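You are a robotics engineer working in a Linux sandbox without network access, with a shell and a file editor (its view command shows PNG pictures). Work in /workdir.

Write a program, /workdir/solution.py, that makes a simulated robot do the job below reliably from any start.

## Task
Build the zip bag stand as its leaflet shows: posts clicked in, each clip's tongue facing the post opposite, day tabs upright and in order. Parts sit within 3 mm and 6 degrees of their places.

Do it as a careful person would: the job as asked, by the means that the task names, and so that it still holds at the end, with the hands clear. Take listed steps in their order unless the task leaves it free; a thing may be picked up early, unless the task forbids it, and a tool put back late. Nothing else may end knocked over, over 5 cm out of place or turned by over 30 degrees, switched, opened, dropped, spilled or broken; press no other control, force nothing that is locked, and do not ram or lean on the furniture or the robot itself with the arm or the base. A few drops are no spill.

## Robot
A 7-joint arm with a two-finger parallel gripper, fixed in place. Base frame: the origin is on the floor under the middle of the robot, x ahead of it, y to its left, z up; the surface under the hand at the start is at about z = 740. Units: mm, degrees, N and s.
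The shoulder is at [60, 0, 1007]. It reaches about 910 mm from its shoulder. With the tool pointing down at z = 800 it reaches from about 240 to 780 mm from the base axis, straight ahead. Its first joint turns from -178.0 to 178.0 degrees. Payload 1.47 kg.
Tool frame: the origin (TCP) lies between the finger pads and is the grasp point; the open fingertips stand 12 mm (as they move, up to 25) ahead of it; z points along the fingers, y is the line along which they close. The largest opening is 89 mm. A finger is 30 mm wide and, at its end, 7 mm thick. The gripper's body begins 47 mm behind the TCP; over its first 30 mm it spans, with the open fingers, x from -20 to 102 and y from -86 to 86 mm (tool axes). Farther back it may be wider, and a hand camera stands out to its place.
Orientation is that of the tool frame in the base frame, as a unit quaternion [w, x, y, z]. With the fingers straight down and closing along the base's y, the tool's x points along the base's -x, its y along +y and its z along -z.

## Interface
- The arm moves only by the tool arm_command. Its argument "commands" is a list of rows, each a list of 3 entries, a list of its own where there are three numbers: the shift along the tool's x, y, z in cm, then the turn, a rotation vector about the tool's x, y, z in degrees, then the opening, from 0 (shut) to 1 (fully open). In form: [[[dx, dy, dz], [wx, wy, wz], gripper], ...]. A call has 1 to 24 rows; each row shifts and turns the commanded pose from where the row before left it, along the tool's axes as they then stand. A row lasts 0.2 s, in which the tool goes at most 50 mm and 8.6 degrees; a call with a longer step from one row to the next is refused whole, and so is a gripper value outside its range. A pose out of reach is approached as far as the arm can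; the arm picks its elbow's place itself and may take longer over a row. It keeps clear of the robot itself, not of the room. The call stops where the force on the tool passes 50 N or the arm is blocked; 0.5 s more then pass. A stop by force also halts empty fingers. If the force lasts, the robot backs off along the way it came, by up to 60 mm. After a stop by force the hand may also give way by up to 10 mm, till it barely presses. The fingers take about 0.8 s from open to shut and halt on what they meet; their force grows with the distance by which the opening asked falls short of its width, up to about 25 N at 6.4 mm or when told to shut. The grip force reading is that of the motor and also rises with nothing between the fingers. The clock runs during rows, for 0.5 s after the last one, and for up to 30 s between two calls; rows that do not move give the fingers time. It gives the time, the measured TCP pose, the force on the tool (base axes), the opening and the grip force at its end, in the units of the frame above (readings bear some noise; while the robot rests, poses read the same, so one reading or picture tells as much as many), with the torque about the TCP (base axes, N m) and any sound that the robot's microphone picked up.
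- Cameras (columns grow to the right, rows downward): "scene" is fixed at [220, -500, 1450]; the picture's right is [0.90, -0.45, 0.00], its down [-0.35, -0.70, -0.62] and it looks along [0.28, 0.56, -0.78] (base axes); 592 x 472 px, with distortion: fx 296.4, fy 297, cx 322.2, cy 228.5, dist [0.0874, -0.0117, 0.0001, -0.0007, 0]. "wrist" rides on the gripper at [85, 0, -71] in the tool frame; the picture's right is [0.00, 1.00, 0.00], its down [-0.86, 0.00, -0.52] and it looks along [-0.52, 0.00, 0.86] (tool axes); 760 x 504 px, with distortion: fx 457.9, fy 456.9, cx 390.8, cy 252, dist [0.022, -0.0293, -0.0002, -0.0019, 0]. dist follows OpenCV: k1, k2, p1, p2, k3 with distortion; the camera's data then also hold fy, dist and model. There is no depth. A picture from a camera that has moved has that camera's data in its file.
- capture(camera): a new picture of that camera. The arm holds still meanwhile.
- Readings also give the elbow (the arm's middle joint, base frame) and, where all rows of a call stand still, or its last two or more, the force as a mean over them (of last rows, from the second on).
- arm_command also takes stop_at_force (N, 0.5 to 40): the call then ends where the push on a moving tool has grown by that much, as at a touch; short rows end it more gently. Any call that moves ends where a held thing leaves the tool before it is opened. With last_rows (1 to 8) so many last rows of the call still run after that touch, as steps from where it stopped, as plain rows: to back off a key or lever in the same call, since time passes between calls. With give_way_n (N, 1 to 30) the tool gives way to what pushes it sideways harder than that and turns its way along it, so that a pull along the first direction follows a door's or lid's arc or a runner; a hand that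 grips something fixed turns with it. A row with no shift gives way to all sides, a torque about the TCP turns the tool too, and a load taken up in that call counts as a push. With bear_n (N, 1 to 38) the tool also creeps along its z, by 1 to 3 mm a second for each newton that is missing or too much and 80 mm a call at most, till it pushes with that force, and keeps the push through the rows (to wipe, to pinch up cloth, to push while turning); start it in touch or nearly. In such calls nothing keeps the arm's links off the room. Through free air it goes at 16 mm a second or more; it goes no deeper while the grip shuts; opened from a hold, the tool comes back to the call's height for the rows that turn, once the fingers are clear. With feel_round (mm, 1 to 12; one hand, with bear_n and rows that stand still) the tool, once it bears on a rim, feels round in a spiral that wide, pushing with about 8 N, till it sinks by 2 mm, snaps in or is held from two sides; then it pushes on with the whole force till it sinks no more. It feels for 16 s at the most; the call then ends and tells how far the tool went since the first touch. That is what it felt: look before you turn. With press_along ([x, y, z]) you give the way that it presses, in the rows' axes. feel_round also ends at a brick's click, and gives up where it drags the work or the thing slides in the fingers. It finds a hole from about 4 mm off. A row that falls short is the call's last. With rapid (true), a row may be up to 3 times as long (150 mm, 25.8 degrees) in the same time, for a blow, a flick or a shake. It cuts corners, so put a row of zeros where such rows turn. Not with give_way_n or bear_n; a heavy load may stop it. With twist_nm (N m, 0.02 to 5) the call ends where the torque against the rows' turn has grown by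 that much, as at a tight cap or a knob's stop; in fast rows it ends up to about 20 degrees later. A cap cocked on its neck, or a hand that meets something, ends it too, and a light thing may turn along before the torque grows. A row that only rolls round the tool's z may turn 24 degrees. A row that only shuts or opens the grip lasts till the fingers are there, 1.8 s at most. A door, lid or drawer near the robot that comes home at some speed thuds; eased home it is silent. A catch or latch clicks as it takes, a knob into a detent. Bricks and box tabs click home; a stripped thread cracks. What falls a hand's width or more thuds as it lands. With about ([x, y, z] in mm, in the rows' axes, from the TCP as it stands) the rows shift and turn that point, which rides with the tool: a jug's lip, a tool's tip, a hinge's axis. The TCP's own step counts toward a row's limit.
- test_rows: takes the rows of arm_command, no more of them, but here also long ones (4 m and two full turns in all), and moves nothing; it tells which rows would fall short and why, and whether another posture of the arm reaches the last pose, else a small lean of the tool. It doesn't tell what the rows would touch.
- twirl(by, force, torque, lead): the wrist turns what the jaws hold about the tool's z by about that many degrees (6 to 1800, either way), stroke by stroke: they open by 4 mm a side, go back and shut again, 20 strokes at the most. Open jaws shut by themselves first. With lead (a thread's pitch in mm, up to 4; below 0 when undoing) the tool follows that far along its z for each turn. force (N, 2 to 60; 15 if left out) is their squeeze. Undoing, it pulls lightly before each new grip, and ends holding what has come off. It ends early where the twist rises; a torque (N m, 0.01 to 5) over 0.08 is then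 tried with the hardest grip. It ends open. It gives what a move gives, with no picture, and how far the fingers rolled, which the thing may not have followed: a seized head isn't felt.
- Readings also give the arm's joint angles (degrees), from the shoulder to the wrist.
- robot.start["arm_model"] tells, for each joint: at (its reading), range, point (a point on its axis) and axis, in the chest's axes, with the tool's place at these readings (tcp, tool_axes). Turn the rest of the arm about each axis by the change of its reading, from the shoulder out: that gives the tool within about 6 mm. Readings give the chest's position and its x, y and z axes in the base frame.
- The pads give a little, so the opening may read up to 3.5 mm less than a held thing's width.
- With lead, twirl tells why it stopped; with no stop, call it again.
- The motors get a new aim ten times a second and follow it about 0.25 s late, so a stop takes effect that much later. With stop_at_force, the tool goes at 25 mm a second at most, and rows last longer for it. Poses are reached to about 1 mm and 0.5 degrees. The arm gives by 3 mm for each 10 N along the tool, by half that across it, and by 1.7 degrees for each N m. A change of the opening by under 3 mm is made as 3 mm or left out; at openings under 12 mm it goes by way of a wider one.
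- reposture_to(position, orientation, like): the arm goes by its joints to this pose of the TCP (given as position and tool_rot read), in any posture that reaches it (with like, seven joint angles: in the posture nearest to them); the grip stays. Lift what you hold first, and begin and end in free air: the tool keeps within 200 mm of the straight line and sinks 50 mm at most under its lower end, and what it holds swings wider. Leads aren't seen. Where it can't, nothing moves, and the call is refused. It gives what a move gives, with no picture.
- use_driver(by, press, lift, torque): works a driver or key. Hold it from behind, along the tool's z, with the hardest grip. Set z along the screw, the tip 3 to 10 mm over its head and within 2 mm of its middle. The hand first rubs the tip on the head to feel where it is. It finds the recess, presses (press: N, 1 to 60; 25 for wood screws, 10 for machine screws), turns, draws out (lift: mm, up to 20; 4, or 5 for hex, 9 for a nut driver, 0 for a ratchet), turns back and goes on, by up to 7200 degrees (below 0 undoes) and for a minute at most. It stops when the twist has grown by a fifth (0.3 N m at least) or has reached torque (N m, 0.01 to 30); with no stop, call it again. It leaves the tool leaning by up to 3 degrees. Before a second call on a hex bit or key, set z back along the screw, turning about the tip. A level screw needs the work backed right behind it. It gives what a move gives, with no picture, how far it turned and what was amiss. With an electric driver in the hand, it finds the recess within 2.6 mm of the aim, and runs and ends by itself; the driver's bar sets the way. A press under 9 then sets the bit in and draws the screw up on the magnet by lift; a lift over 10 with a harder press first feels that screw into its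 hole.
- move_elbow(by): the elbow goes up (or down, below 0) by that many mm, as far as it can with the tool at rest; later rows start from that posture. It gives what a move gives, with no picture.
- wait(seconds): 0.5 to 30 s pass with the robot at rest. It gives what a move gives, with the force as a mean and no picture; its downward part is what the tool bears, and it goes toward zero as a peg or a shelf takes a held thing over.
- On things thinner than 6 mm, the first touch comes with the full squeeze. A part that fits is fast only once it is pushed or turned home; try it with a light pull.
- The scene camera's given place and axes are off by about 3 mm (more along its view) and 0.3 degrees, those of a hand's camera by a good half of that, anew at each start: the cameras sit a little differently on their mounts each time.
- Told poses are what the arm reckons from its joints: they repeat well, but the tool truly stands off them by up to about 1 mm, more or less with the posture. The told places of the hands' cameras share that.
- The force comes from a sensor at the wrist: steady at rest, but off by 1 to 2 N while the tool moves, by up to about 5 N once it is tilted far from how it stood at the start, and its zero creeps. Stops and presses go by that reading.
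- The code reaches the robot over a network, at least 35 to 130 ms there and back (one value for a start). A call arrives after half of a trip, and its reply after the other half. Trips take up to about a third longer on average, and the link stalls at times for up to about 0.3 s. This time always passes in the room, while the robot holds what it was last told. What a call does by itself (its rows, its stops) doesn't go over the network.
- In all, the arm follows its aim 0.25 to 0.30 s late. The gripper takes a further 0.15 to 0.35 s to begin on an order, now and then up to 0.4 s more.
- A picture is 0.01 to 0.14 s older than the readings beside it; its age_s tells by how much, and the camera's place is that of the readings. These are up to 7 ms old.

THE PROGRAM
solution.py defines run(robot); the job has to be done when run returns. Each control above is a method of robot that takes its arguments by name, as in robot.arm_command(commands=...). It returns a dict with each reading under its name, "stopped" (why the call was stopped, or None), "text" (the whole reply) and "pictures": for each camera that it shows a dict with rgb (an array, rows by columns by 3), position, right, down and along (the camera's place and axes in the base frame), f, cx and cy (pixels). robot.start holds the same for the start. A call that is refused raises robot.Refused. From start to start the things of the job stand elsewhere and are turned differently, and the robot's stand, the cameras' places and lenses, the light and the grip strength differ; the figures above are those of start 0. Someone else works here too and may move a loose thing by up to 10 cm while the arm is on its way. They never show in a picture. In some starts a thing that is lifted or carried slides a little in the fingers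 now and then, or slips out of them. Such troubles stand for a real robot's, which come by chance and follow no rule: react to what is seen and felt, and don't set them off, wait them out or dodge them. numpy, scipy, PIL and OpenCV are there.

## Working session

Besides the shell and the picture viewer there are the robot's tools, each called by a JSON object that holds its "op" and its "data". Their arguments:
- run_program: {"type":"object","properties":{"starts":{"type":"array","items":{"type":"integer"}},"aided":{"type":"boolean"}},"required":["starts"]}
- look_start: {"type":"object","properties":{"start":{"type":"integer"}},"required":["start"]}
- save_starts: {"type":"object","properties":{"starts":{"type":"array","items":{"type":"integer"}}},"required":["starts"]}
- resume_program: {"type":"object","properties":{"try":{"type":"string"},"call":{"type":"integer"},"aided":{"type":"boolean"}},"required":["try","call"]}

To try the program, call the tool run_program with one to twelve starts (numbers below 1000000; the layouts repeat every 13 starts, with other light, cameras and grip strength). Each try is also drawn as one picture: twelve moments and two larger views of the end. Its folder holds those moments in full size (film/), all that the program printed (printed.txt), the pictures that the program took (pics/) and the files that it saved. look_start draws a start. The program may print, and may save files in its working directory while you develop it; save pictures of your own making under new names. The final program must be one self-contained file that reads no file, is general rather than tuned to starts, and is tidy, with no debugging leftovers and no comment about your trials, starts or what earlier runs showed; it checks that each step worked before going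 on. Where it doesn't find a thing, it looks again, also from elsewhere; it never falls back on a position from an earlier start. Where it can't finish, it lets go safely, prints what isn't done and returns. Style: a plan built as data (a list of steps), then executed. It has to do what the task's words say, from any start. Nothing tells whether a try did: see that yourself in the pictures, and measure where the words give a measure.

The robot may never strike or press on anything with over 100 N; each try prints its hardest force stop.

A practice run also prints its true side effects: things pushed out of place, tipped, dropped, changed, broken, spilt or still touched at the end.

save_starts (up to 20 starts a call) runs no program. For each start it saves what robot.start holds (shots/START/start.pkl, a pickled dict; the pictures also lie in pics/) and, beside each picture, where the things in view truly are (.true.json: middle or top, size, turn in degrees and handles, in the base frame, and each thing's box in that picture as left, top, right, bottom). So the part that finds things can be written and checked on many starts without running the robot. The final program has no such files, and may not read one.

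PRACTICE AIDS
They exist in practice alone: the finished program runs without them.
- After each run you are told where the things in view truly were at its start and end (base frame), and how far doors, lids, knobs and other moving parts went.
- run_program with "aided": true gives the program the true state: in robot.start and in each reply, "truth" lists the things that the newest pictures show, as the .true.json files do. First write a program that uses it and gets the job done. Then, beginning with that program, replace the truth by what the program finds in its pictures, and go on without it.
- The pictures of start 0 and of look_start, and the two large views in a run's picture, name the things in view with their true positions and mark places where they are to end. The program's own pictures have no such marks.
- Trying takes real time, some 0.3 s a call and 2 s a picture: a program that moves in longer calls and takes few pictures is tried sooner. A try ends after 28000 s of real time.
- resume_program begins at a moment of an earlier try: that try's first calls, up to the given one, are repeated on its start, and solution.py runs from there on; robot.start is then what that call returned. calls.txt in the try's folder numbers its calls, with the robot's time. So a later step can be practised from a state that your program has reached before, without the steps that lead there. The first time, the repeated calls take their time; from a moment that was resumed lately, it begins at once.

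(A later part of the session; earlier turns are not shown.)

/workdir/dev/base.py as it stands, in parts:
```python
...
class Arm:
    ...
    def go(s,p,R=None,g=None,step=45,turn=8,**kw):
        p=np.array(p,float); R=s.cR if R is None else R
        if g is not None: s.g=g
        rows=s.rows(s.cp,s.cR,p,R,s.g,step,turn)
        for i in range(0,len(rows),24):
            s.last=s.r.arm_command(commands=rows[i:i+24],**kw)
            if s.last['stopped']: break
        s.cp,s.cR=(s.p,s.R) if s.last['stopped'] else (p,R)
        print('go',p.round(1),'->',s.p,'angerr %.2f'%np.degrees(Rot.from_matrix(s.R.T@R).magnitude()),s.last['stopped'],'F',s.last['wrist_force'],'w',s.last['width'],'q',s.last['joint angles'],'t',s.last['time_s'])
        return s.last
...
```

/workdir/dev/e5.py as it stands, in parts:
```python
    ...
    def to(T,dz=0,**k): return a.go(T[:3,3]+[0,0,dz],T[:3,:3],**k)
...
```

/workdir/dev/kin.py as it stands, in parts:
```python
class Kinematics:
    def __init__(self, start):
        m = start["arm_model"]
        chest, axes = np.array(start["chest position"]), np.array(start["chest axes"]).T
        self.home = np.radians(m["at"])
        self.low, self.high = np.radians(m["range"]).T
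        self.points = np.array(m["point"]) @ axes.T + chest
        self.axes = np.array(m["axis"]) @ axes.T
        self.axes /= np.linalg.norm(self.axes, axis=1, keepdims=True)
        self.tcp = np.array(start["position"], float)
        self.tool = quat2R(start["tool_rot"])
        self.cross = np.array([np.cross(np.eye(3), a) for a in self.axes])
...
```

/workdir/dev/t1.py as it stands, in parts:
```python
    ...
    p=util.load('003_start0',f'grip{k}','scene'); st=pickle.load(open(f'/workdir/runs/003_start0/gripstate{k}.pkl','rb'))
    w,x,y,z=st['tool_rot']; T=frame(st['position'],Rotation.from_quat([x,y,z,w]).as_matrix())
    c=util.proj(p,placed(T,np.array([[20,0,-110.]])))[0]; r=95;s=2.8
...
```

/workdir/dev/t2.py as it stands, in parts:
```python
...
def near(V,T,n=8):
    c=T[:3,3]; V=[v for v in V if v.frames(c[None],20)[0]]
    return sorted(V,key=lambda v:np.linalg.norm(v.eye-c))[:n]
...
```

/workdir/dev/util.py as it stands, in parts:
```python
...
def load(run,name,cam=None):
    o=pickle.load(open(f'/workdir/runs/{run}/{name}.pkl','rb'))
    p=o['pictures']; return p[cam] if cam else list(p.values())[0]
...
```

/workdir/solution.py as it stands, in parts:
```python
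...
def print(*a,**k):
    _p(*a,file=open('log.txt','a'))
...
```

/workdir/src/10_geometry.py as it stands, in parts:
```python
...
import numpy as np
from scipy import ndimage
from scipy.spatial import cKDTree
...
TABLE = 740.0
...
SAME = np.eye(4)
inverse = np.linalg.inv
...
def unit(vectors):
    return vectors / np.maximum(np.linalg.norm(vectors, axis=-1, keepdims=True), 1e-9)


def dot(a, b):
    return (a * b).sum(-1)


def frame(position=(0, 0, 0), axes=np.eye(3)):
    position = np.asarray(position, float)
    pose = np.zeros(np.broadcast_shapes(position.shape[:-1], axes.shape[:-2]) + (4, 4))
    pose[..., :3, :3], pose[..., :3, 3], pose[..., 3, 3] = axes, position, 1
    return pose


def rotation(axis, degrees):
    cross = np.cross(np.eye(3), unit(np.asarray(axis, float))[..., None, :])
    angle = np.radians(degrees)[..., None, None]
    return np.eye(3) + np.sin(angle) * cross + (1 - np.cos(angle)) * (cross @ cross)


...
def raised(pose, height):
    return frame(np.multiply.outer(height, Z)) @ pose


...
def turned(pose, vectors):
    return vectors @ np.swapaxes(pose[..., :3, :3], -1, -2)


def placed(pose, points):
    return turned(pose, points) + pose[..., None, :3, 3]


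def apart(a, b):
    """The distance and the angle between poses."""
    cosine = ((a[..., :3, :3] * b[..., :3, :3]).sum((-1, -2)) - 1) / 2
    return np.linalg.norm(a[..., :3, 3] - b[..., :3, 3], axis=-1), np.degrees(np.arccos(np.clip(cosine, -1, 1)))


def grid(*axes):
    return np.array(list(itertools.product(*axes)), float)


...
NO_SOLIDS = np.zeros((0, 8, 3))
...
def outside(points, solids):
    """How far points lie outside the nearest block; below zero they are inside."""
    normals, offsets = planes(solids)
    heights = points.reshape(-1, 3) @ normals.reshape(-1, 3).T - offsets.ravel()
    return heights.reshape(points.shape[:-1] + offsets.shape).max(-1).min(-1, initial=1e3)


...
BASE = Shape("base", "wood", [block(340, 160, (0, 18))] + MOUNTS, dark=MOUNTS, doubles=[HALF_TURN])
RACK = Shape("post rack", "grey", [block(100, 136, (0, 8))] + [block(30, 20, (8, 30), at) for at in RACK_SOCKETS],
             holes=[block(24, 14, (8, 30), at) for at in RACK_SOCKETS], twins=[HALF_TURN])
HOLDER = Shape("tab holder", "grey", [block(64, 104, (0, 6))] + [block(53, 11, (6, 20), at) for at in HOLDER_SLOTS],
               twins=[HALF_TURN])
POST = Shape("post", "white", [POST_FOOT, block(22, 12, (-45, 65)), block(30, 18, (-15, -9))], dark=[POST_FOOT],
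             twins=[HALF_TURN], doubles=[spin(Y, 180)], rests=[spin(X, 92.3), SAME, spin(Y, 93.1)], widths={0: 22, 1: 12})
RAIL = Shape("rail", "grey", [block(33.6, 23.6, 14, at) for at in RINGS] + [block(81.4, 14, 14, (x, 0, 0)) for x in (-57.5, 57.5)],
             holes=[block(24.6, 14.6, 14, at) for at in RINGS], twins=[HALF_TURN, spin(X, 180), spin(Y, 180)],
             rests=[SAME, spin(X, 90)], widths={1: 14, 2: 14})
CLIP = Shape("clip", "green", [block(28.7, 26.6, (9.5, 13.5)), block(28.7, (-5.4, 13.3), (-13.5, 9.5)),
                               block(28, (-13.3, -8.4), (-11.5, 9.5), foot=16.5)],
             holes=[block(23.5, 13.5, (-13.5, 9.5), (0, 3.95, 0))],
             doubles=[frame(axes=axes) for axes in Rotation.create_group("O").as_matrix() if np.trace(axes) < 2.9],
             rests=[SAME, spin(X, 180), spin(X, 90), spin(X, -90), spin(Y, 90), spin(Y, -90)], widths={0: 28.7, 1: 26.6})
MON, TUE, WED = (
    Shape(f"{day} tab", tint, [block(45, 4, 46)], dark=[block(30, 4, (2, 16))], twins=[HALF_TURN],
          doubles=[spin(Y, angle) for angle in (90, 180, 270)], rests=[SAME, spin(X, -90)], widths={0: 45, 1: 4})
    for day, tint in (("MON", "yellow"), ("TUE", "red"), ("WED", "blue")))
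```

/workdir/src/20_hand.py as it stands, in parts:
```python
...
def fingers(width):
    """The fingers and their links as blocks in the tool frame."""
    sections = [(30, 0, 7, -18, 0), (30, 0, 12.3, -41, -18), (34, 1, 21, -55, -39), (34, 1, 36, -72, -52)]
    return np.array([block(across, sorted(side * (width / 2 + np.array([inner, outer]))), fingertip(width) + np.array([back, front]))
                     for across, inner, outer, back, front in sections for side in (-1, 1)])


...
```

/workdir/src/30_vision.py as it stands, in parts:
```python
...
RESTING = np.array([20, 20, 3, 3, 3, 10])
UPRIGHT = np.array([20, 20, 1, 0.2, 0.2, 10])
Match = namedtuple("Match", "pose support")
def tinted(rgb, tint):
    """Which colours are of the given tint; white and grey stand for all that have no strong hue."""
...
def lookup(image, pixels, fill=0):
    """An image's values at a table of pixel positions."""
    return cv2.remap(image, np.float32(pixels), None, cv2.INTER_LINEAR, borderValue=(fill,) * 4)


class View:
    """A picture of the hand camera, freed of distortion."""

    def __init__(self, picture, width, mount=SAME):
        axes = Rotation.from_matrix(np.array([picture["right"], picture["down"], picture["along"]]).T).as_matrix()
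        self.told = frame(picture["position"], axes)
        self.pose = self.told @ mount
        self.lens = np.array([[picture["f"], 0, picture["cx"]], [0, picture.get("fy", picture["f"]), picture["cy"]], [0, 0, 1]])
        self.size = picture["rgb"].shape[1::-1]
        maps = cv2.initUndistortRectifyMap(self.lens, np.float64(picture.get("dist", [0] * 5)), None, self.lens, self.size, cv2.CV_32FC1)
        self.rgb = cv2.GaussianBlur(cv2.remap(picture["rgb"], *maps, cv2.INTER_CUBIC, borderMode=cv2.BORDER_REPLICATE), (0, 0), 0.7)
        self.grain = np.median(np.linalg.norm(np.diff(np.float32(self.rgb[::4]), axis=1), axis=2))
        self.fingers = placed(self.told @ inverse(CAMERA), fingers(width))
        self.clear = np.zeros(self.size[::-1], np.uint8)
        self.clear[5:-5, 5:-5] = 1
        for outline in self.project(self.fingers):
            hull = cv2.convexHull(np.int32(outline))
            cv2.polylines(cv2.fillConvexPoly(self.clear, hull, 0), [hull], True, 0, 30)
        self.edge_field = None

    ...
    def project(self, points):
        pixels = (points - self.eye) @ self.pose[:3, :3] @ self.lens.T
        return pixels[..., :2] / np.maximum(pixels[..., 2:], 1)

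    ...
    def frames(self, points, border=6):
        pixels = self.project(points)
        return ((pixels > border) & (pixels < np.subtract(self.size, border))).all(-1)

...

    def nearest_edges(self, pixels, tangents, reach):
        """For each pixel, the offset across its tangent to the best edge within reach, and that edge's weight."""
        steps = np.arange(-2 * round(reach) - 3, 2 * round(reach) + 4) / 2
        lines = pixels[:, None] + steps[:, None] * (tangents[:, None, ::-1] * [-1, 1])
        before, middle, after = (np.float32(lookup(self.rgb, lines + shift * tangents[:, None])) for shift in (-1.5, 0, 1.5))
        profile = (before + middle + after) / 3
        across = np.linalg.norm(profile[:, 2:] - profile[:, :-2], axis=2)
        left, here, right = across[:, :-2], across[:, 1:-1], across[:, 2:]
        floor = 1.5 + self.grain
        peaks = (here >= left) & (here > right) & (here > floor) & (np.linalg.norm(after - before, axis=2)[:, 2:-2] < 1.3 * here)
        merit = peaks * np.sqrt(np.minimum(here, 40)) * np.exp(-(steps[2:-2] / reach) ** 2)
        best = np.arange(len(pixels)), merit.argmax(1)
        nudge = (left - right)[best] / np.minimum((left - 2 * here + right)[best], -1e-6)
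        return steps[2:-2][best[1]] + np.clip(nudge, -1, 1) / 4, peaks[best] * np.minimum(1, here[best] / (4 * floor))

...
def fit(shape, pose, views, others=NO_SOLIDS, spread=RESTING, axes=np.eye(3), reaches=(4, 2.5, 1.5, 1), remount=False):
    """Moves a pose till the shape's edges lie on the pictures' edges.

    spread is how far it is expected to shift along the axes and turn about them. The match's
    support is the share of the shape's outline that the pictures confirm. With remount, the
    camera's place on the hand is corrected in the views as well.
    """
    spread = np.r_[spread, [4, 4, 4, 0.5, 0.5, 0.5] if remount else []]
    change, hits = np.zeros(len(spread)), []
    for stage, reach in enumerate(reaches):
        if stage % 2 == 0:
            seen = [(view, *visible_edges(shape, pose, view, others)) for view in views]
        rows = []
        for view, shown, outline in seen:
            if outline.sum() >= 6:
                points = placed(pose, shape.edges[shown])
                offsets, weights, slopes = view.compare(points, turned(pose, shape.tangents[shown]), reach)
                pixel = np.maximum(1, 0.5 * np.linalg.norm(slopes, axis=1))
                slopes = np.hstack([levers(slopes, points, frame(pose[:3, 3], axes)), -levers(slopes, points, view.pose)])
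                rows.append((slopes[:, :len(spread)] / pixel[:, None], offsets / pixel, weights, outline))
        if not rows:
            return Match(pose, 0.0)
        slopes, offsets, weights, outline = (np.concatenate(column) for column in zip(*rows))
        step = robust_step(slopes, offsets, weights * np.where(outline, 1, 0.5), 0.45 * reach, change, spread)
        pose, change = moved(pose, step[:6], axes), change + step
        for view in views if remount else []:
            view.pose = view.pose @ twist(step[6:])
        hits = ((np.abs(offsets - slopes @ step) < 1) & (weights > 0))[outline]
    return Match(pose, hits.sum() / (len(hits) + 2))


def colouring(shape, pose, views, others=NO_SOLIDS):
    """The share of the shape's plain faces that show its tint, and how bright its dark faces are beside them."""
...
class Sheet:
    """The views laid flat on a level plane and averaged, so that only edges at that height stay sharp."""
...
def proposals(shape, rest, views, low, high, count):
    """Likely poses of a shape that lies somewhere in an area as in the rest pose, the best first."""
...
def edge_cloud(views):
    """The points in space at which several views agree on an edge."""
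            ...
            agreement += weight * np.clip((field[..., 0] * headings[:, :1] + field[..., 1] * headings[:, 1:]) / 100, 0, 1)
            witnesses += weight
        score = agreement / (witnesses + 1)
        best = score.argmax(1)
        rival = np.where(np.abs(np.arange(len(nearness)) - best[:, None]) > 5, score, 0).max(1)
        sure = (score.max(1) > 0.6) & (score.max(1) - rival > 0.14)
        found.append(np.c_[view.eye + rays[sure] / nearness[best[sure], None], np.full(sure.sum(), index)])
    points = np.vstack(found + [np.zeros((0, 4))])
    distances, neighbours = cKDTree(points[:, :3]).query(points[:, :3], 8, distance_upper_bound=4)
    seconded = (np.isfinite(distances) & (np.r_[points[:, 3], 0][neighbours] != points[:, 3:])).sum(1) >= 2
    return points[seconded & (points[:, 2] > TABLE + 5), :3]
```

View /workdir/tmp/a.png

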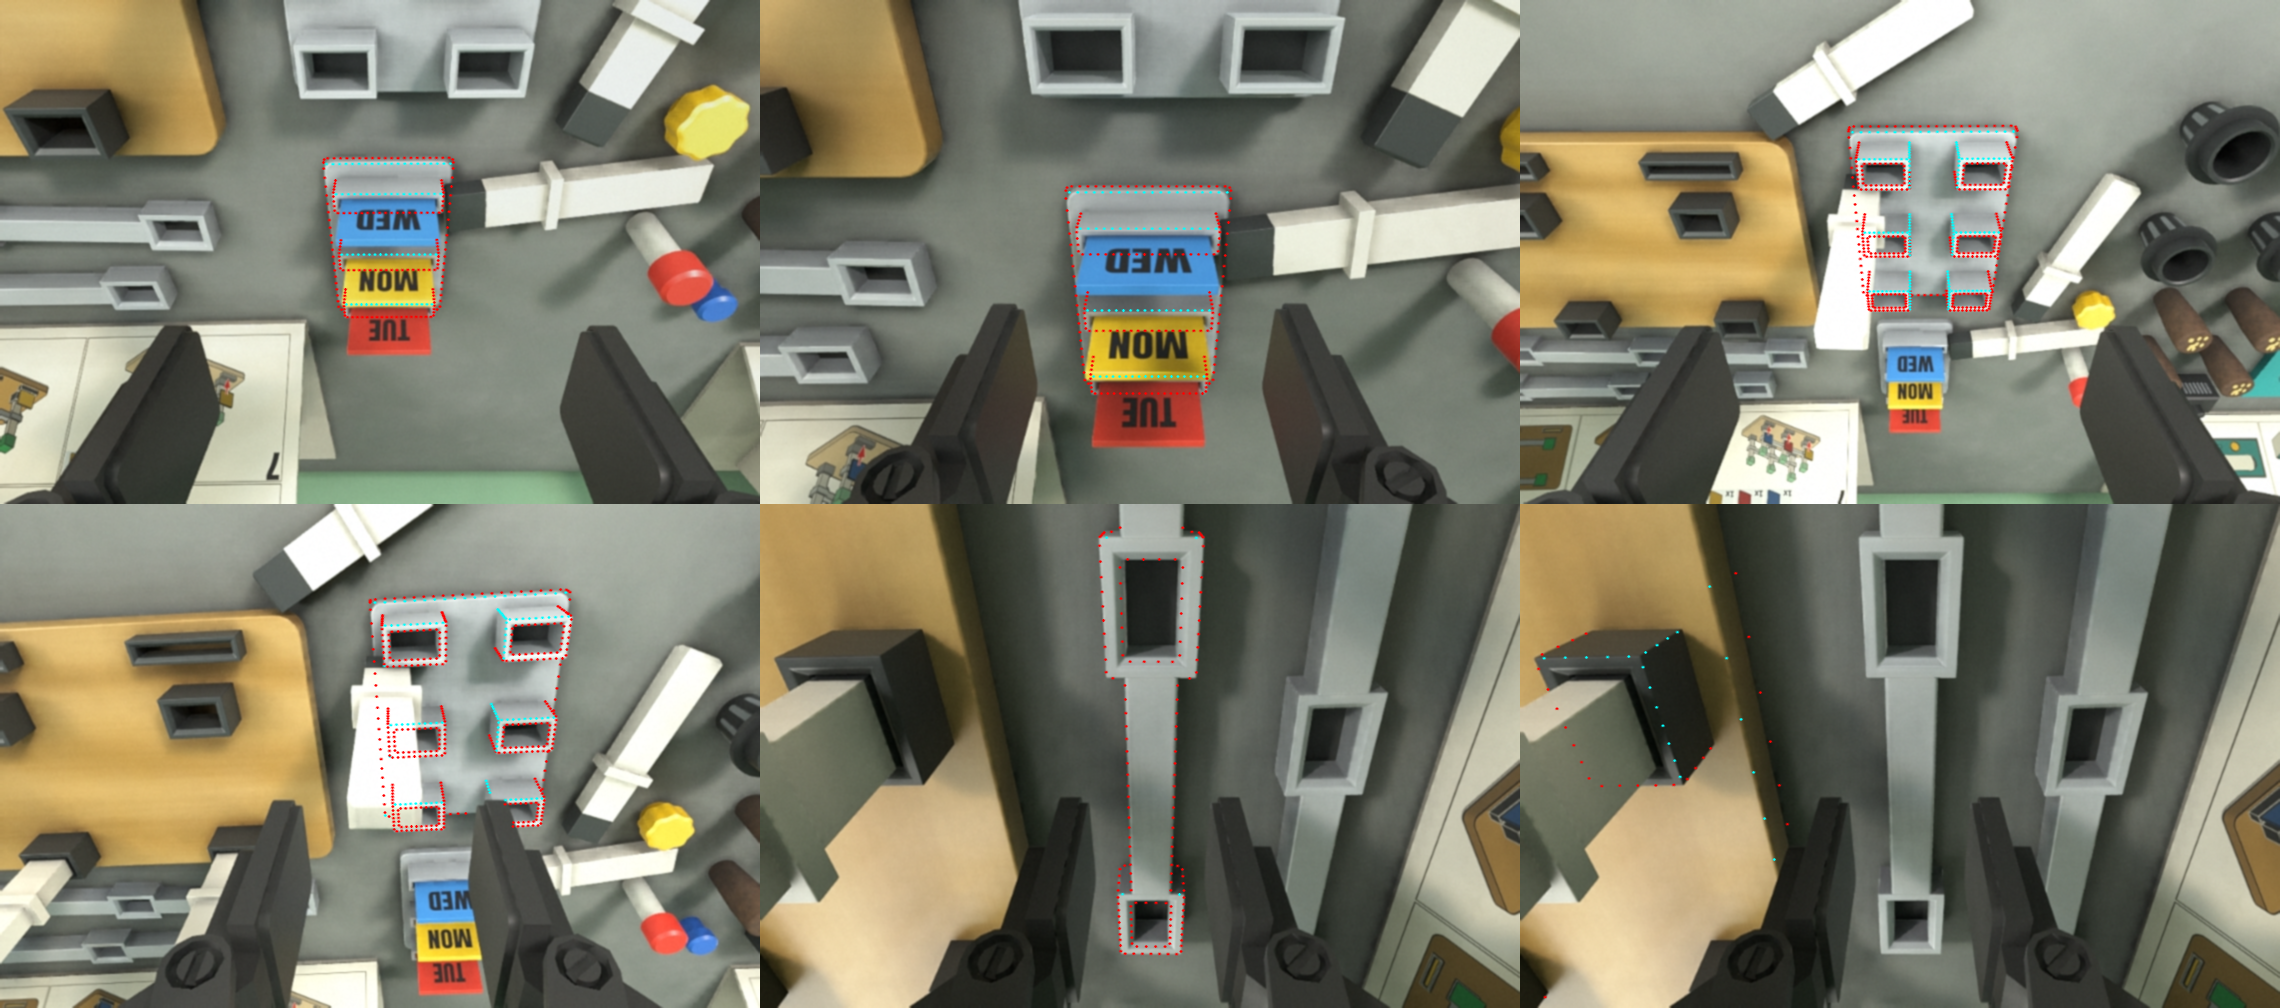

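View /workdir/tmp/b.png

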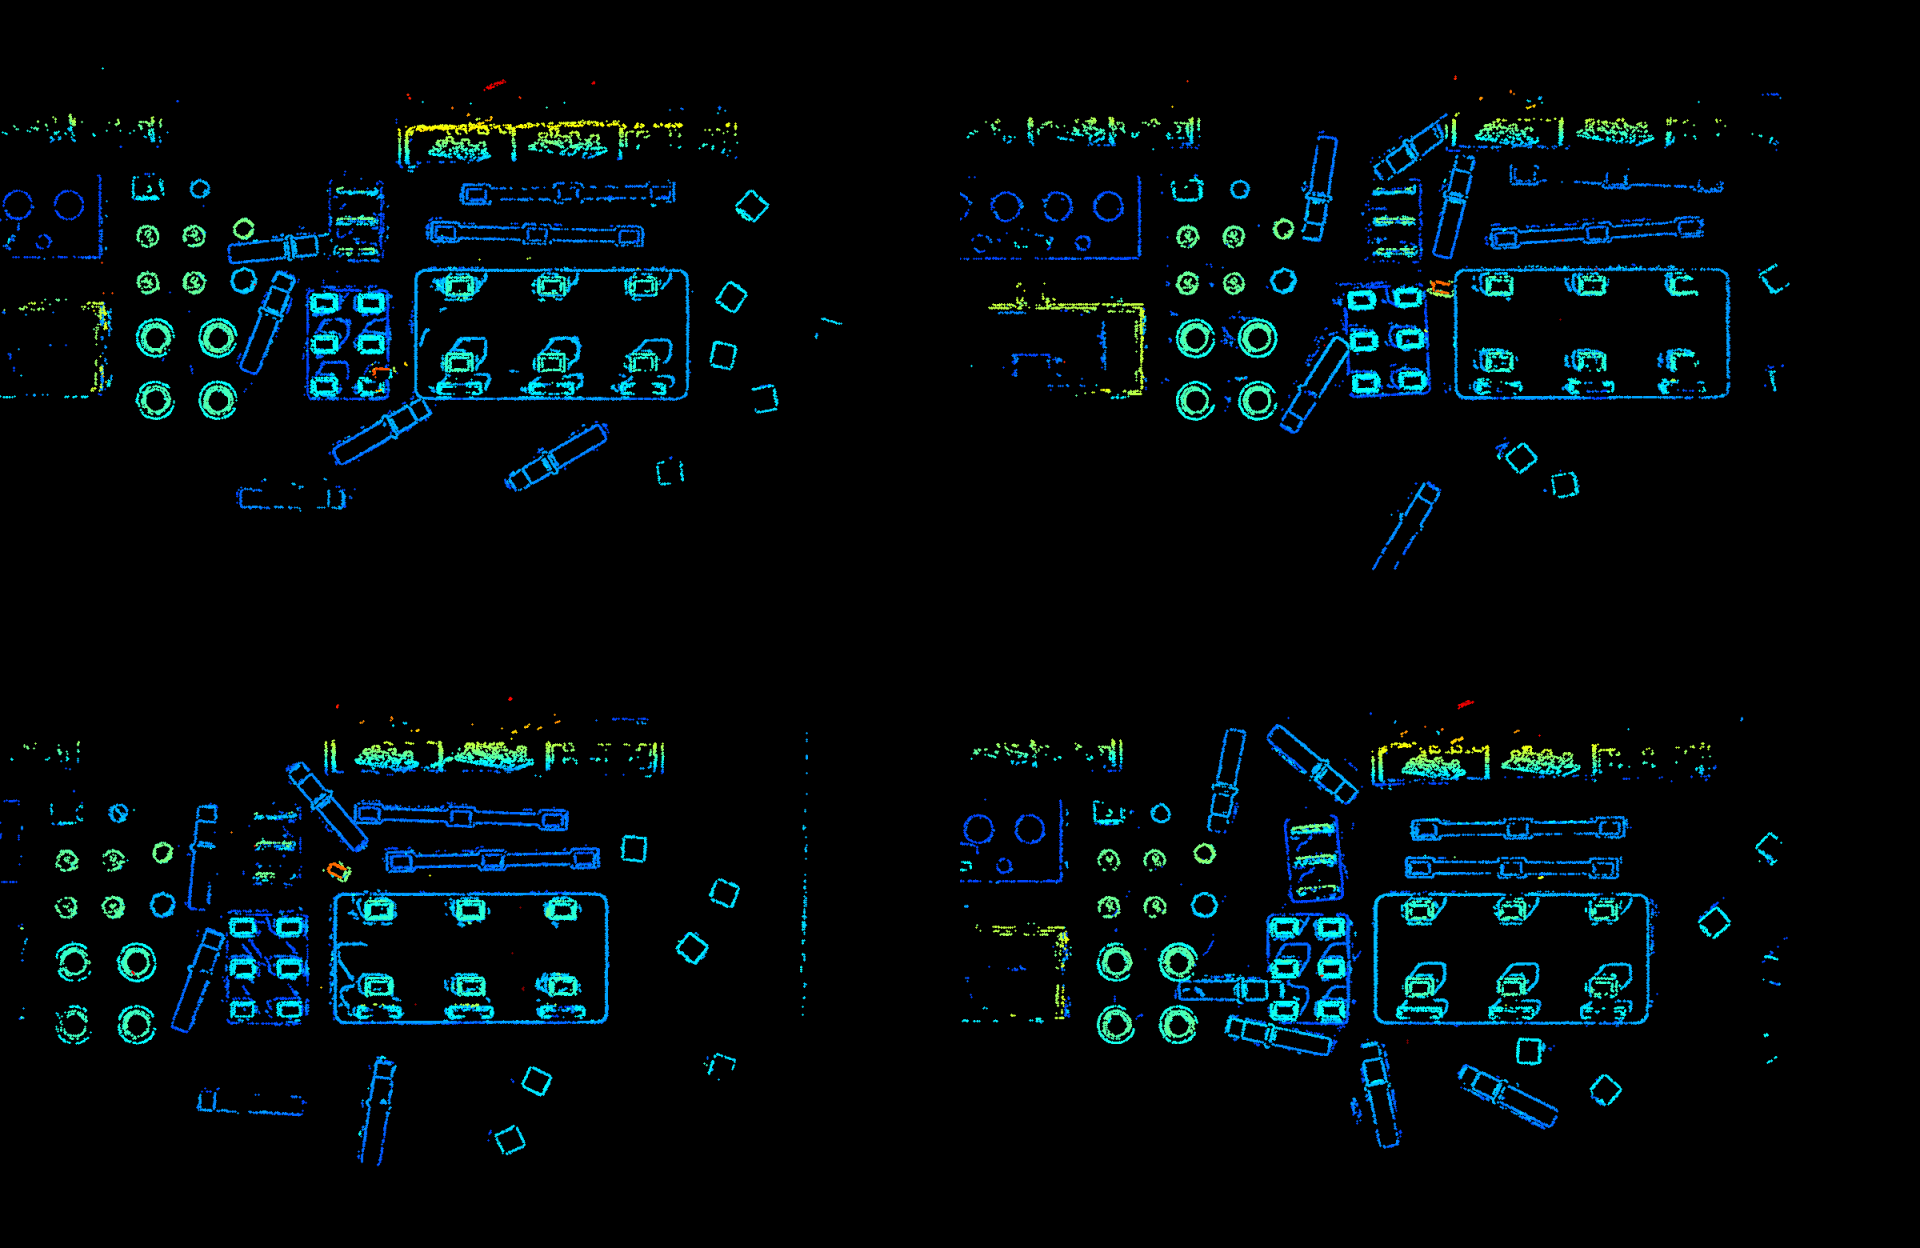

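```bash
cd /workdir && python3 - <<'EOF'
s=open('src/30_vision.py').read()
s=s.replace('''    def __init__(self, picture, width, mount=SAME):''','''    def __init__(self, picture, width, mount=SAME, held=NO_SOLIDS):''')
s=s.replace('''        self.fingers = placed(self.told @ inverse(CAMERA), fingers(width))
''','''        self.fingers = placed(self.told @ inverse(CAMERA), np.vstack([fingers(width), held]))
''')
s=s.replace('''        for outline in self.project(self.fingers):
            hull = cv2.convexHull(np.int32(outline))
''','''        for outline in self.project(self.fingers):
            hull = cv2.convexHull(np.int32(np.clip(outline, -8000, 8000)))
''')
s=s.replace('''    change, hits = np.zeros(len(spread)), []
''','''    change = np.zeros(len(spread))
''')
s=s.replace('''offsets / pixel, weights, outline))''','''offsets / pixel, weights, outline, shown))''')
s=s.replace('''        slopes, offsets, weights, outline = (np''','''        slopes, offsets, weights, outline, shown = (np''')
s=s.replace('''        hits = ((np.abs(offsets - slopes @ step) < 1) & (weights > 0))[outline]
    return Match(pose, hits.sum() / (len(hits) + 2))
''','''    hits = (np.abs(offsets - slopes @ step) < 1) & (weights > 0)
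    direction = np.abs(shape.tangents[shown]).argmax(1)
    counts, confirmed = np.bincount(direction, outline), np.bincount(direction, outline & hits)
    return Match(pose, np.average(confirmed / (counts + 1), weights=np.sqrt(counts)))
''')
s=s.replace('''support is the share of the shape's outline that the pictures confirm. With remount, the
    camera's place on the hand is corrected in the views as well.''','''support is the share of the shape's outline that the pictures confirm, with its short edges
    counting for more. With remount, the camera's place on the hand is corrected in the views too.''')
s=s.replace('''    distances, neighbours = cKDTree(points[:, :3]).query(points[:, :3], 8, distance_upper_bound=4)
    seconded = (np.isfinite(distances) & (np.r_[points[:, 3], 0][neighbours] != points[:, 3:])).sum(1) >= 2
    return points[seconded & (points[:, 2] > TABLE + 5), :3]
''','''    distances, neighbours = cKDTree(points[:, :3]).query(points[:, :3], 8, distance_upper_bound=4)
    seconded = (np.isfinite(distances) & (np.r_[points[:, 3], 0][neighbours] != points[:, 3:])).sum(1) >= 2
    points = points[seconded & (points[:, 2] > TABLE + 3), :3]
    return points[cKDTree(points).query_ball_point(points, 14, return_length=True) >= 10]
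''')
open('src/30_vision.py','w').write(s)
EOF
cat > src/40_world.py <<'EOF'


# ---------------------------------------------------------------- what is known of the table

KIT = {BASE: 1, RACK: 1, RAIL: 2, POST: 6, CLIP: 6, MON: 1, TUE: 1, WED: 1, HOLDER: 1}
USUAL_RESTS = {POST: [(0, 0), (1, 0), (1, 8), (2, 0)], MON: [(0, 6)], TUE: [(0, 6)], WED: [(0, 6)]}
WORKSPACE = np.array([[200.0, -800.0], [1100.0, 700.0]])
ROBOT_COLUMN = np.array([(60 + 95 * np.cos(a), 95 * np.sin(a), z) for a, z in grid(np.arange(0, 6.2, 0.2), range(740, 1080, 20))])


class Thing:
    """One of the kit's things. Once it is built in, seat is its pose in the base's frame."""

    def __init__(self, shape, pose):
        self.shape, self.pose, self.seat = shape, pose, None
        self.failed_grasps = []

    @property
    def place(self):
        return self.pose[:3, 3]

    @property
    def solids(self):
        return placed(self.pose, self.shape.solids)


class Assembly:
    """The base with the parts that are built in, as one shape to fit."""

    def __init__(self, parts):
        members = [(BASE, SAME)] + [(part.shape, part.seat) for part in parts]
        for name, carry in (("solids", placed), ("edges", placed), ("tangents", turned), ("sides", turned)):
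            setattr(self, name, np.vstack([carry(seat, getattr(shape, name)) for shape, seat in members]))
        self.marked = np.concatenate([shape.marked for shape, _ in members])


class Obstacles:
    """Points to keep clear of, above a floor."""

    def __init__(self, points, floor):
        self.tree, self.floor = cKDTree(points, balanced_tree=False, compact_nodes=False), floor

    def gap(self, centres, radii, enough):
        """The least gap between each set of spheres and the points, up to the gap that is enough."""
        gaps = np.full(centres.shape[:-1], float(enough))
        for radius in np.unique(radii):
            some = radii == radius
            gaps[..., some] = self.tree.query(centres[..., some, :], distance_upper_bound=radius + enough)[0] - radius
        return gaps.min(-1, initial=enough)

    def room(self, centres, radii, enough):
        """The same, with the floor counted in."""
        return np.minimum(self.gap(centres, radii, enough), (centres[..., 2] - radii).min(-1) - self.floor)


def within(points, area):
    return ((points[..., :2] >= area[0]) & (points[..., :2] <= area[1])).all(-1)


def views_of(pose, views, count=8):
    framing = [view for view in views if view.frames(pose[:3, 3], 15)]
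    return sorted(framing, key=lambda view: np.linalg.norm(view.eye - pose[:3, 3]))[:count]


def overlap(shape, pose, thing):
    """The share of a shape's surface that would lie within another thing."""
    return (outside(placed(inverse(thing.pose) @ pose, shape.skin[::5]), thing.shape.solids) < 0.7).mean()


class World:
    """The kit's things, the edges of all other things, and the walls."""

    def __init__(self):
        self.things, self.clutter, self.walls = [], np.zeros((0, 3)), np.zeros((0, 3))
        self.floor = TABLE + 160

    def all(self, shape):
        return [thing for thing in self.things if thing.shape is shape]

    @property
    def base(self):
        return self.all(BASE)[0]

    @property
    def built(self):
        return [thing for thing in self.things if thing.seat is not None]

    def loose(self, shape):
        return [thing for thing in self.all(shape) if thing.seat is None]

    def move_base(self, pose):
        self.base.pose = pose
        for part in self.built:
            part.pose = pose @ part.seat

    def solids(self, near, without=()):
        """The blocks of the things that might hide a pose from the camera."""
        return np.vstack([NO_SOLIDS] + [thing.solids for thing in self.things if thing not in without
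                                        and np.linalg.norm(thing.place - near[:3, 3]) < thing.shape.radius + 170])

    def obstacles(self, without=()):
        skins = [placed(thing.pose, thing.shape.skin) for thing in self.things if thing not in without]
        tops = np.unique(np.round(self.clutter / [4, 4, 12]), axis=0) * [4, 4, 12]
        beneath = np.unique(np.vstack([tops - depth * Z for depth in range(12, 300, 12)]), axis=0)
        return Obstacles(np.vstack([ROBOT_COLUMN, self.walls, self.clutter, beneath[beneath[:, 2] > TABLE], *skins]), self.floor)

    def map_walls(self, views):
        """Fences the table off where the green wall or the unseen begins, and wider at the height of sills."""
        sheet = Sheet(views, TABLE, *WORKSPACE, step=5)
        green = ndimage.binary_opening(tinted(sheet.rgb, "green"), np.ones((3, 3)))
        patches, count = ndimage.label(green)
        wall = green & (np.bincount(patches.ravel(), minlength=count + 1)[patches] > 300)
        regions, _ = ndimage.label((sheet.weight > 0) & ~wall)
        table = ndimage.binary_fill_holes(regions == np.bincount(regions[regions > 0]).argmax())
        inset = ndimage.distance_transform_edt(table | (np.arange(table.shape[1]) < 24) & table[:, 24:25]) * sheet.step
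        fence = []
        for distance, heights in ((0, range(740, 980, 20)), (40, range(980, 1400, 20))):
            rows, columns = np.nonzero((inset > distance) & (inset <= distance + sheet.step))
            fence += [np.c_[sheet.low + np.c_[columns, rows][::2] * sheet.step, np.full(len(rows), height)[::2]] for height in heights]
        self.walls = np.vstack(fence)

    def recognise(self, shape, pose, views, without=(), spread=RESTING):
        """Fits a shape near a pose, each way round that it might lie. The support is zero where the colours deny it."""
        views, others = views_of(pose, views), self.solids(pose, without)
        level = placed(pose, shape.corners)[:, 2]
        best = Match(pose, 0.0)
        for double in shape.doubles:
            if abs(np.ptp(placed(pose @ double, shape.corners)[:, 2]) - np.ptp(level)) < 4:
                match = fit(shape, pose @ double, views, others, spread)
                if match.support < 0.3 and double is shape.doubles[0]:
                    break
                if match.support > max(0.4, best.support - 0.15):
                    share, dimness = colouring(shape, match.pose, views, others)
                    merit = match.support - np.nan_to_num(np.clip(dimness - 0.8, 0, 0.2) * 2)
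                    if share > 0.55 and merit > best.support:
                        best = Match(match.pose, merit)
        return best

    def admit(self, shape, poses, views):
        """Takes in the best of the poses that the views confirm, till the kit's number is reached."""
        matches = [self.recognise(shape, pose, views) for pose in poses]
        for match in sorted(matches, key=lambda match: -match.support):
            if match.support > 0.52 and len(self.all(shape)) < KIT[shape]:
                if all(overlap(shape, match.pose, thing) < 0.3 for thing in self.all(shape)):
                    self.things.append(Thing(shape, match.pose))

    def find_base(self, views, area):
        """Finds the base anew, with all that is built on it."""
        poses = [thing.pose for thing in self.all(BASE)] + proposals(BASE, raised(SAME, TABLE), views, *area, 4)
        assembly = Assembly(self.built)
        matches = [fit(assembly, pose @ turn, views_of(pose, views, 12), spread=UPRIGHT, reaches=(7, 4, 2.5, 2))
                   for pose in poses for turn in BASE.doubles]
        best = max(matches, key=lambda match: match.support, default=Match(SAME, 0))
        if best.support > 0.4:
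            self.things += [] if self.all(BASE) else [Thing(BASE, best.pose)]
            self.move_base(best.pose)
        return best.support > 0.4

    def update(self, views, area, carried=None):
        """Replaces what is known of an area by what the views show."""
        earlier = [thing for thing in self.things if thing.seat is None and thing.shape is not BASE
                   and thing is not carried and within(thing.place, area)]
        self.things = [thing for thing in self.things if thing not in earlier]
        wider = area + [[-100], [100]]
        for shape, count in KIT.items():
            self.admit(shape, [thing.pose for thing in earlier if thing.shape is shape], views)
            for rest, height in USUAL_RESTS.get(shape, [(0, 0)]):
                if len(self.all(shape)) < count:
                    self.admit(shape, proposals(shape, raised(shape.rests[rest], TABLE + height), views, *wider, 2 * count + 4), views)
        cloud = edge_cloud(views)
        cloud = cloud[within(cloud, area) & (cloud[:, 2] > TABLE + 8)]
        self.clutter = self.foreign(np.vstack([self.clutter[~within(self.clutter, area)], cloud]), carried)
        self.floor = TABLE

    def foreign(self, points, carried=None):
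        """The points that belong to none of the kit's things."""
        for thing in self.things:
            if thing is not carried and len(points):
                skin = placed(thing.pose, thing.shape.skin)
                distances, nearest = cKDTree(skin[:, :2]).query(points[:, :2], distance_upper_bound=7)
                points = points[(distances > 6) | ((points[:, 2] > skin[:, 2].max() + 9) & (thing.shape is not BASE))]
        return points
EOF
cat > src/50_arm.py <<'EOF'


# ---------------------------------------------------------------- the arm

class Setback(Exception):
    """Something did not go as planned; the step may be tried again."""


def told_pose(reading):
    return frame(reading["position"], Rotation.from_quat(np.roll(reading["tool_rot"], -1)).as_matrix())


def angle_about(axis, start, end):
    return np.degrees(np.arctan2(np.cross(start, end) @ axis, dot(start, end) - (start @ axis) * (end @ axis)))


def two_turns(outer, inner, start, end, side):
    """The angles about two square axes that carry one vector into another; side picks one of two ways."""
    a, b = (end @ outer)[..., None], (start @ inner)[..., None]
    between = a * outer + b * inner + side[:, None] * np.sqrt(dot(end, end)[..., None] - a ** 2 - b ** 2 + 0j) * np.cross(outer, inner)
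    between = np.where(between.imag == 0, between.real, np.nan)
    return angle_about(outer, between, end), angle_about(inner, start, between)


class Kinematics:
    """The arm's joints, from the model that the robot tells."""

    LINK_SHARES, LINK_RADII = np.linspace(0, 1, 6)[:, None], np.array([58.0, 58, 58, 64, 64, 64])

    def __init__(self, start):
        model = start["arm_model"]
        chest = frame(start["chest position"], np.array(start["chest axes"]).T)
        self.zero, self.tool = np.array(model["at"]), told_pose(start)
        self.points, self.axes = placed(chest, np.array(model["point"])), unit(turned(chest, np.array(model["axis"])))
        self.shoulder, self.elbow, self.wrist = self.points[[1, 3, 5]]
        self.low, self.high = np.array(model["range"], float).T + [[4], [-4]]
        self.low[3], self.low[5], self.high[5] = 32, -45, 135
        self.span = np.linalg.norm(placed(self.joint(3, self.low[3] - self.zero[3]), self.wrist[None]) - self.shoulder)

    def joint(self, index, change):
        axes = rotation(self.axes[index], change)
        return frame(self.points[index] - axes @ self.points[index], axes)

    def forward(self, postures):
        """The tool's poses, and the centres of spheres along the forearm from wrist to elbow."""
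        chain = list(itertools.accumulate((self.joint(k, postures[..., k] - self.zero[k]) for k in range(7)), np.matmul))
        wrist, elbow = placed(chain[5], self.wrist[None]), placed(chain[3], self.elbow[None])
        return chain[6] @ self.tool, wrist + self.LINK_SHARES * (elbow - wrist)

    def in_reach(self, poses):
        wrist = placed(inverse(self.tool), self.wrist[None])[0]
        shoulder = turned(np.swapaxes(poses, -1, -2), (self.shoulder - poses[..., :3, 3])[..., None, :])[..., 0, :]
        return np.hypot(np.hypot(shoulder[..., 0], shoulder[..., 1]) - np.hypot(*wrist[:2]), shoulder[..., 2] - wrist[2]) < self.span

    @np.errstate(invalid="ignore")
    def postures(self, pose):
        """The postures that reach a pose, in closed form for each whole degree of the last joint."""
        axes, last = self.axes, np.arange(self.low[6], self.high[6]) - self.zero[6]
        chain = pose @ inverse(self.tool) @ self.joint(6, -last)
        reach = placed(chain, self.wrist[None])[:, 0] - self.shoulder
        picks = grid(np.nonzero(np.linalg.norm(reach, axis=1) < self.span)[0], (-1, 1), (-1, 1)).reshape(-1, 3)
        chain, reach, last = (values[picks[:, 0].astype(int)] for values in (chain[:, :3, :3], reach, last))
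        fore, upper = self.wrist - self.elbow, self.shoulder - self.elbow
        bend = angle_about(axes[3], fore, upper)
        cosine = (fore @ fore + upper @ upper - dot(reach, reach)) / (2 * np.linalg.norm(fore) * np.linalg.norm(upper))
        elbow = bend - np.sign(bend) * np.degrees(np.arccos(cosine))
        bent = rotation(axes[3], elbow)
        wrist = two_turns(axes[4], axes[5], (reach[:, None] @ chain)[:, 0], fore - upper @ bent, picks[:, 1])
        rest = chain @ np.swapaxes(bent @ rotation(axes[4], wrist[0]) @ rotation(axes[5], wrist[1]), 1, 2)
        shoulder = two_turns(axes[0], axes[1], axes[2], rest @ axes[2], picks[:, 2])
        roll = np.swapaxes(rotation(axes[0], shoulder[0]) @ rotation(axes[1], shoulder[1]), 1, 2) @ rest
        changes = np.stack([*shoulder, angle_about(axes[2], axes[3], roll @ axes[3]), elbow, *wrist, last], 1)
        postures = (changes + self.zero + 180) % 360 - 180
        return postures[((postures >= self.low) & (postures <= self.high)).all(1)]

    def strain(self, postures):
        """How awkward postures are: near the joints' limits, with the elbow low or the upper arm rolled."""
        margins = np.minimum(postures - self.low, self.high - postures)
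        elbow = self.forward(postures)[1][:, -1, 2]
        return ((np.maximum(0, 1 - margins / 18) ** 2 @ [3, 3, 3, 1, 3, 2, 3]) + np.maximum(0, 1250 - elbow) / 150
                + 50 * (elbow < 1000) + np.abs(postures[:, [2, 4]]).sum(1) / 250)

    def column(self, pose, lift, obstacles, near):
        """The best posture at a height over a pose from which the tool can go straight down to it, and its cost."""
        upper, lower = self.postures(raised(pose, lift)), self.postures(pose)
        if len(upper) and len(lower):
            steps, nearest = cKDTree(lower).query(upper)
            costs = (self.strain(upper) + self.strain(lower)[nearest]) / 2 + (steps / 50) ** 2 + np.abs(upper - near).max(1) / 300
            for index in np.argsort(costs)[:60:4]:
                links = self.forward(np.array([upper[index], lower[nearest[index]]]))[1]
                if costs[index] < 12 and obstacles.room(links, self.LINK_RADII, 12).min() >= 12:
                    return upper[index], costs[index]
        return None, np.inf


class Arm:
    """Moves the robot, and keeps track of the pose that it was last told to hold."""

    HOME = np.array([430.0, 0.0])

    def __init__(self, robot):
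        self.robot, self.reading, self.kinematics = robot, robot.start, Kinematics(robot.start)
        self.aim, self.opening, self.mount = self.pose, self.width, SAME

    @property
    def pose(self):
        return told_pose(self.reading)

    @property
    def joints(self):
        return np.array(self.reading["joint angles"], float)

    @property
    def width(self):
        return self.reading["width"]

    def view(self, held=NO_SOLIDS):
        return View(self.robot.capture(camera="wrist")["pictures"]["wrist"], self.width, self.mount, held)

    def grip(self, width):
        self.opening = float(np.clip(width, 0, WIDEST))
        self.reading = self.robot.arm_command(commands=[[[0, 0, 0], [0, 0, 0], self.opening / WIDEST]])

    def glide(self, target, stride=40, **guard):
        """Goes straight to a pose by strides. Returns the sounds heard; a stop leaves the aim where the tool got to."""
        start, way = self.aim, target[:3, 3] - self.aim[:3, 3]
        turn = Rotation.from_matrix(start[:3, :3].T @ target[:3, :3]).as_rotvec(degrees=True)
        count = int(max(np.linalg.norm(way) / stride, np.linalg.norm(turn) / 7)) + 1
        rows = [[(way @ start[:3, :3] @ rotation(turn, np.linalg.norm(turn) * k / count) / count / 10).tolist(),
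                 (turn / count).tolist(), self.opening / WIDEST] for k in range(count)]
        rows += [] if guard else [[[0, 0, 0], [0, 0, 0], self.opening / WIDEST]]
        self.aim, heard = target, ""
        for first in range(0, len(rows), 24):
            self.reading = self.robot.arm_command(commands=rows[first:first + 24], **guard)
            heard += str(self.reading.get("heard", ""))
            if self.reading["stopped"]:
                share = (self.pose[:3, 3] - start[:3, 3]) @ way / max(way @ way, 1e-9)
                self.aim = frame(start[:3, 3] + share * way, target[:3, :3]) if guard else self.pose
                break
        return heard

    def reach(self, target, stride=40):
        """Glides to a pose in free air and tells whether the tool got there."""
        for _ in range(2):
            self.glide(target, stride)
            distance, angle = apart(self.pose, target)
            if self.reading["stopped"] or (distance < 2.5 and angle < 1.5):
                return not self.reading["stopped"]
            self.aim = self.pose
        return False

    def clear_way(self, start, end, body, obstacles):
        """Whether the straight way between two postures keeps its distance; near its ends it may be as close as they are."""
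        def spheres(count):
            poses, links = self.kinematics.forward(np.linspace(start, end, count))
            return np.concatenate([placed(poses, body[0]), links], 1)

        travel = np.linalg.norm(np.diff(spheres(9), axis=0), axis=2).max(1).sum()
        count = int(travel / 14) + 3
        room = obstacles.room(spheres(count), np.r_[body[1], Kinematics.LINK_RADII], 30)
        gone = np.linspace(0, travel, count)
        return (room >= np.minimum(28, np.minimum(room[0] + 0.15 * gone, room[-1] + 0.15 * gone[::-1]) - 2)).all()

    def waypoints(self, posture, body, obstacles):
        """Postures with room to spare above a posture and towards the middle of the workspace."""
        pose = self.kinematics.forward(posture)[0]
        inward = np.r_[unit(self.HOME - pose[:2, 3]), 0]
        for up, back in ((60, 0), (130, 0), (50, 50), (120, 110), (220, 60), (200, 220)):
            options = self.kinematics.postures(frame(up * Z + back * inward) @ pose)
            if len(options):
                option = options[np.linalg.norm(options - posture, axis=1).argmin()]
                there, links = self.kinematics.forward(option)
                if obstacles.room(np.vstack([placed(there, body[0]), links]), np.r_[body[1], Kinematics.LINK_RADII], 30) > 22:
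                    yield option

    def route(self, goal, body, obstacles, refused):
        """The shortest chain of postures from here to the goal whose legs are all clear."""
        start = self.joints
        if not refused and self.clear_way(start, goal, body, obstacles):
            return [goal]
        nodes = np.array([start, goal] + [node for near in (start, goal, (start + goal) / 2) for node in self.waypoints(near, body, obstacles)])
        lengths = np.linalg.norm((nodes[:, None] - nodes) * [1.5, 2, 1, 1.5, 0.7, 1, 0.4], axis=2) + 15
        for a, b in refused:
            lengths[np.ix_(np.abs(nodes - a).max(1) < 8, np.abs(nodes - b).max(1) < 8)] = 0
        checked = set()
        while True:
            previous = csgraph.dijkstra(lengths, indices=0, return_predecessors=True)[1]
            if previous[1] < 0:
                raise Setback("there is no clear way")
            path = [1]
            while path[0] != 0:
                path.insert(0, previous[path[0]])
            for leg in zip(path, path[1:]):
                if leg not in checked and not self.clear_way(*nodes[list(leg)], body, obstacles):
                    lengths[leg] = 0
                    break
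                checked.add(leg)
            else:
                return list(nodes[path[1:]])

    def pieces(self, start, end):
        """Cuts a leg into pieces on which the tool neither swings wide nor sinks."""
        places = self.kinematics.forward(np.linspace(start, end, 13))[0][:, :3, 3]
        swing = np.linalg.norm(places - np.linspace(places[0], places[-1], 13), axis=1).max()
        if swing < 110 and places[:, 2].min() > places[[0, -1], 2].min() - 25:
            return [end]
        return self.pieces(start, (start + end) / 2) + self.pieces((start + end) / 2, end)

    def travel(self, target, posture, body, obstacles):
        """Goes by the joints to a pose in the given posture, around the obstacles."""
        refused = []
        for _ in range(5):
            try:
                for node in self.route(posture, body, obstacles, refused):
                    leg = (self.joints, node)
                    for piece in self.pieces(*leg):
                        self.jump(target if np.array_equal(piece, posture) else self.kinematics.forward(piece)[0], piece)
                return
            except self.robot.Refused:
                refused.append(leg)
        raise Setback("the arm finds no way there")

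    def jump(self, target, posture):
        quaternion = np.roll(Rotation.from_matrix(target[:3, :3]).as_quat(), 1)
        self.reading = self.robot.reposture_to(position=target[:3, 3].tolist(), orientation=quaternion.tolist(), like=posture.tolist())
        self.aim = self.pose if self.reading["stopped"] else target
        if self.reading["stopped"]:
            raise Setback(self.reading["stopped"])
EOF
sed -i 's/^from scipy import ndimage$/from scipy import ndimage\nfrom scipy.sparse import csgraph/' src/10_geometry.py
cat > dev/t4.py <<'EOF'
from lib import *
for i in (0,3,7):
    st=pickle.load(open(f'/workdir/shots/{i}/start.pkl','rb')); K=Kinematics(st); rng=np.random.default_rng(0)
    print('span',K.span, placed(inverse(K.tool),K.wrist[None]))
    for k in range(4):
        q=rng.uniform(K.low,K.high); T=K.forward(q)[0]; t0=time.process_time(); Q=K.postures(T); dt=time.process_time()-t0
        d,a=apart(K.forward(Q)[0],T); print(len(Q),d.max().round(2),a.max().round(2),np.abs(Q-q).max(1).min().round(1),K.in_reach(T),'%.1f ms'%(dt*1e3))
    print(len(K.postures(frame((2000,0,0)))))
    print(K.forward(np.array([19.5,20.2,-33.2,121.3,105.6,16.7,73.2]))[0][:3,3],[634.2,-149.9,876.])
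EOF
python3 dev/t4.py
```

```text
span 646.8350985181519 [[  56.4   -50.95 -246.7 ]]
121 0.14 0.0 7.3 True 1.0 ms
226 0.1 0.0 2.6 True 2.3 ms
242 0.13 0.0 0.8 True 2.2 ms
175 0.08 0.0 0.6 True 2.3 ms
0
[ 633.91 -149.95  876.1 ] [634.2, -149.9, 876.0]
span 646.87093738406 [[  53.09   54.28 -246.61]]
121 0.1 0.0 7.4 True 0.8 ms
226 0.1 0.0 2.5 True 2.2 ms
242 0.1 0.0 0.8 True 2.2 ms
175 0.1 0.0 0.6 True 2.2 ms
0
[ 633.99 -150.05  876.14] [634.2, -149.9, 876.0]
span 646.8399037822769 [[  67.39   35.63 -246.47]]
121 0.07 0.0 7.3 True 0.8 ms
226 0.05 0.0 2.5 True 2.2 ms
242 0.06 0.0 0.8 True 2.2 ms
175 0.05 0.0 0.6 True 2.2 ms
0
[ 634.02 -150.11  876.13] [634.2, -149.9, 876.0]
```

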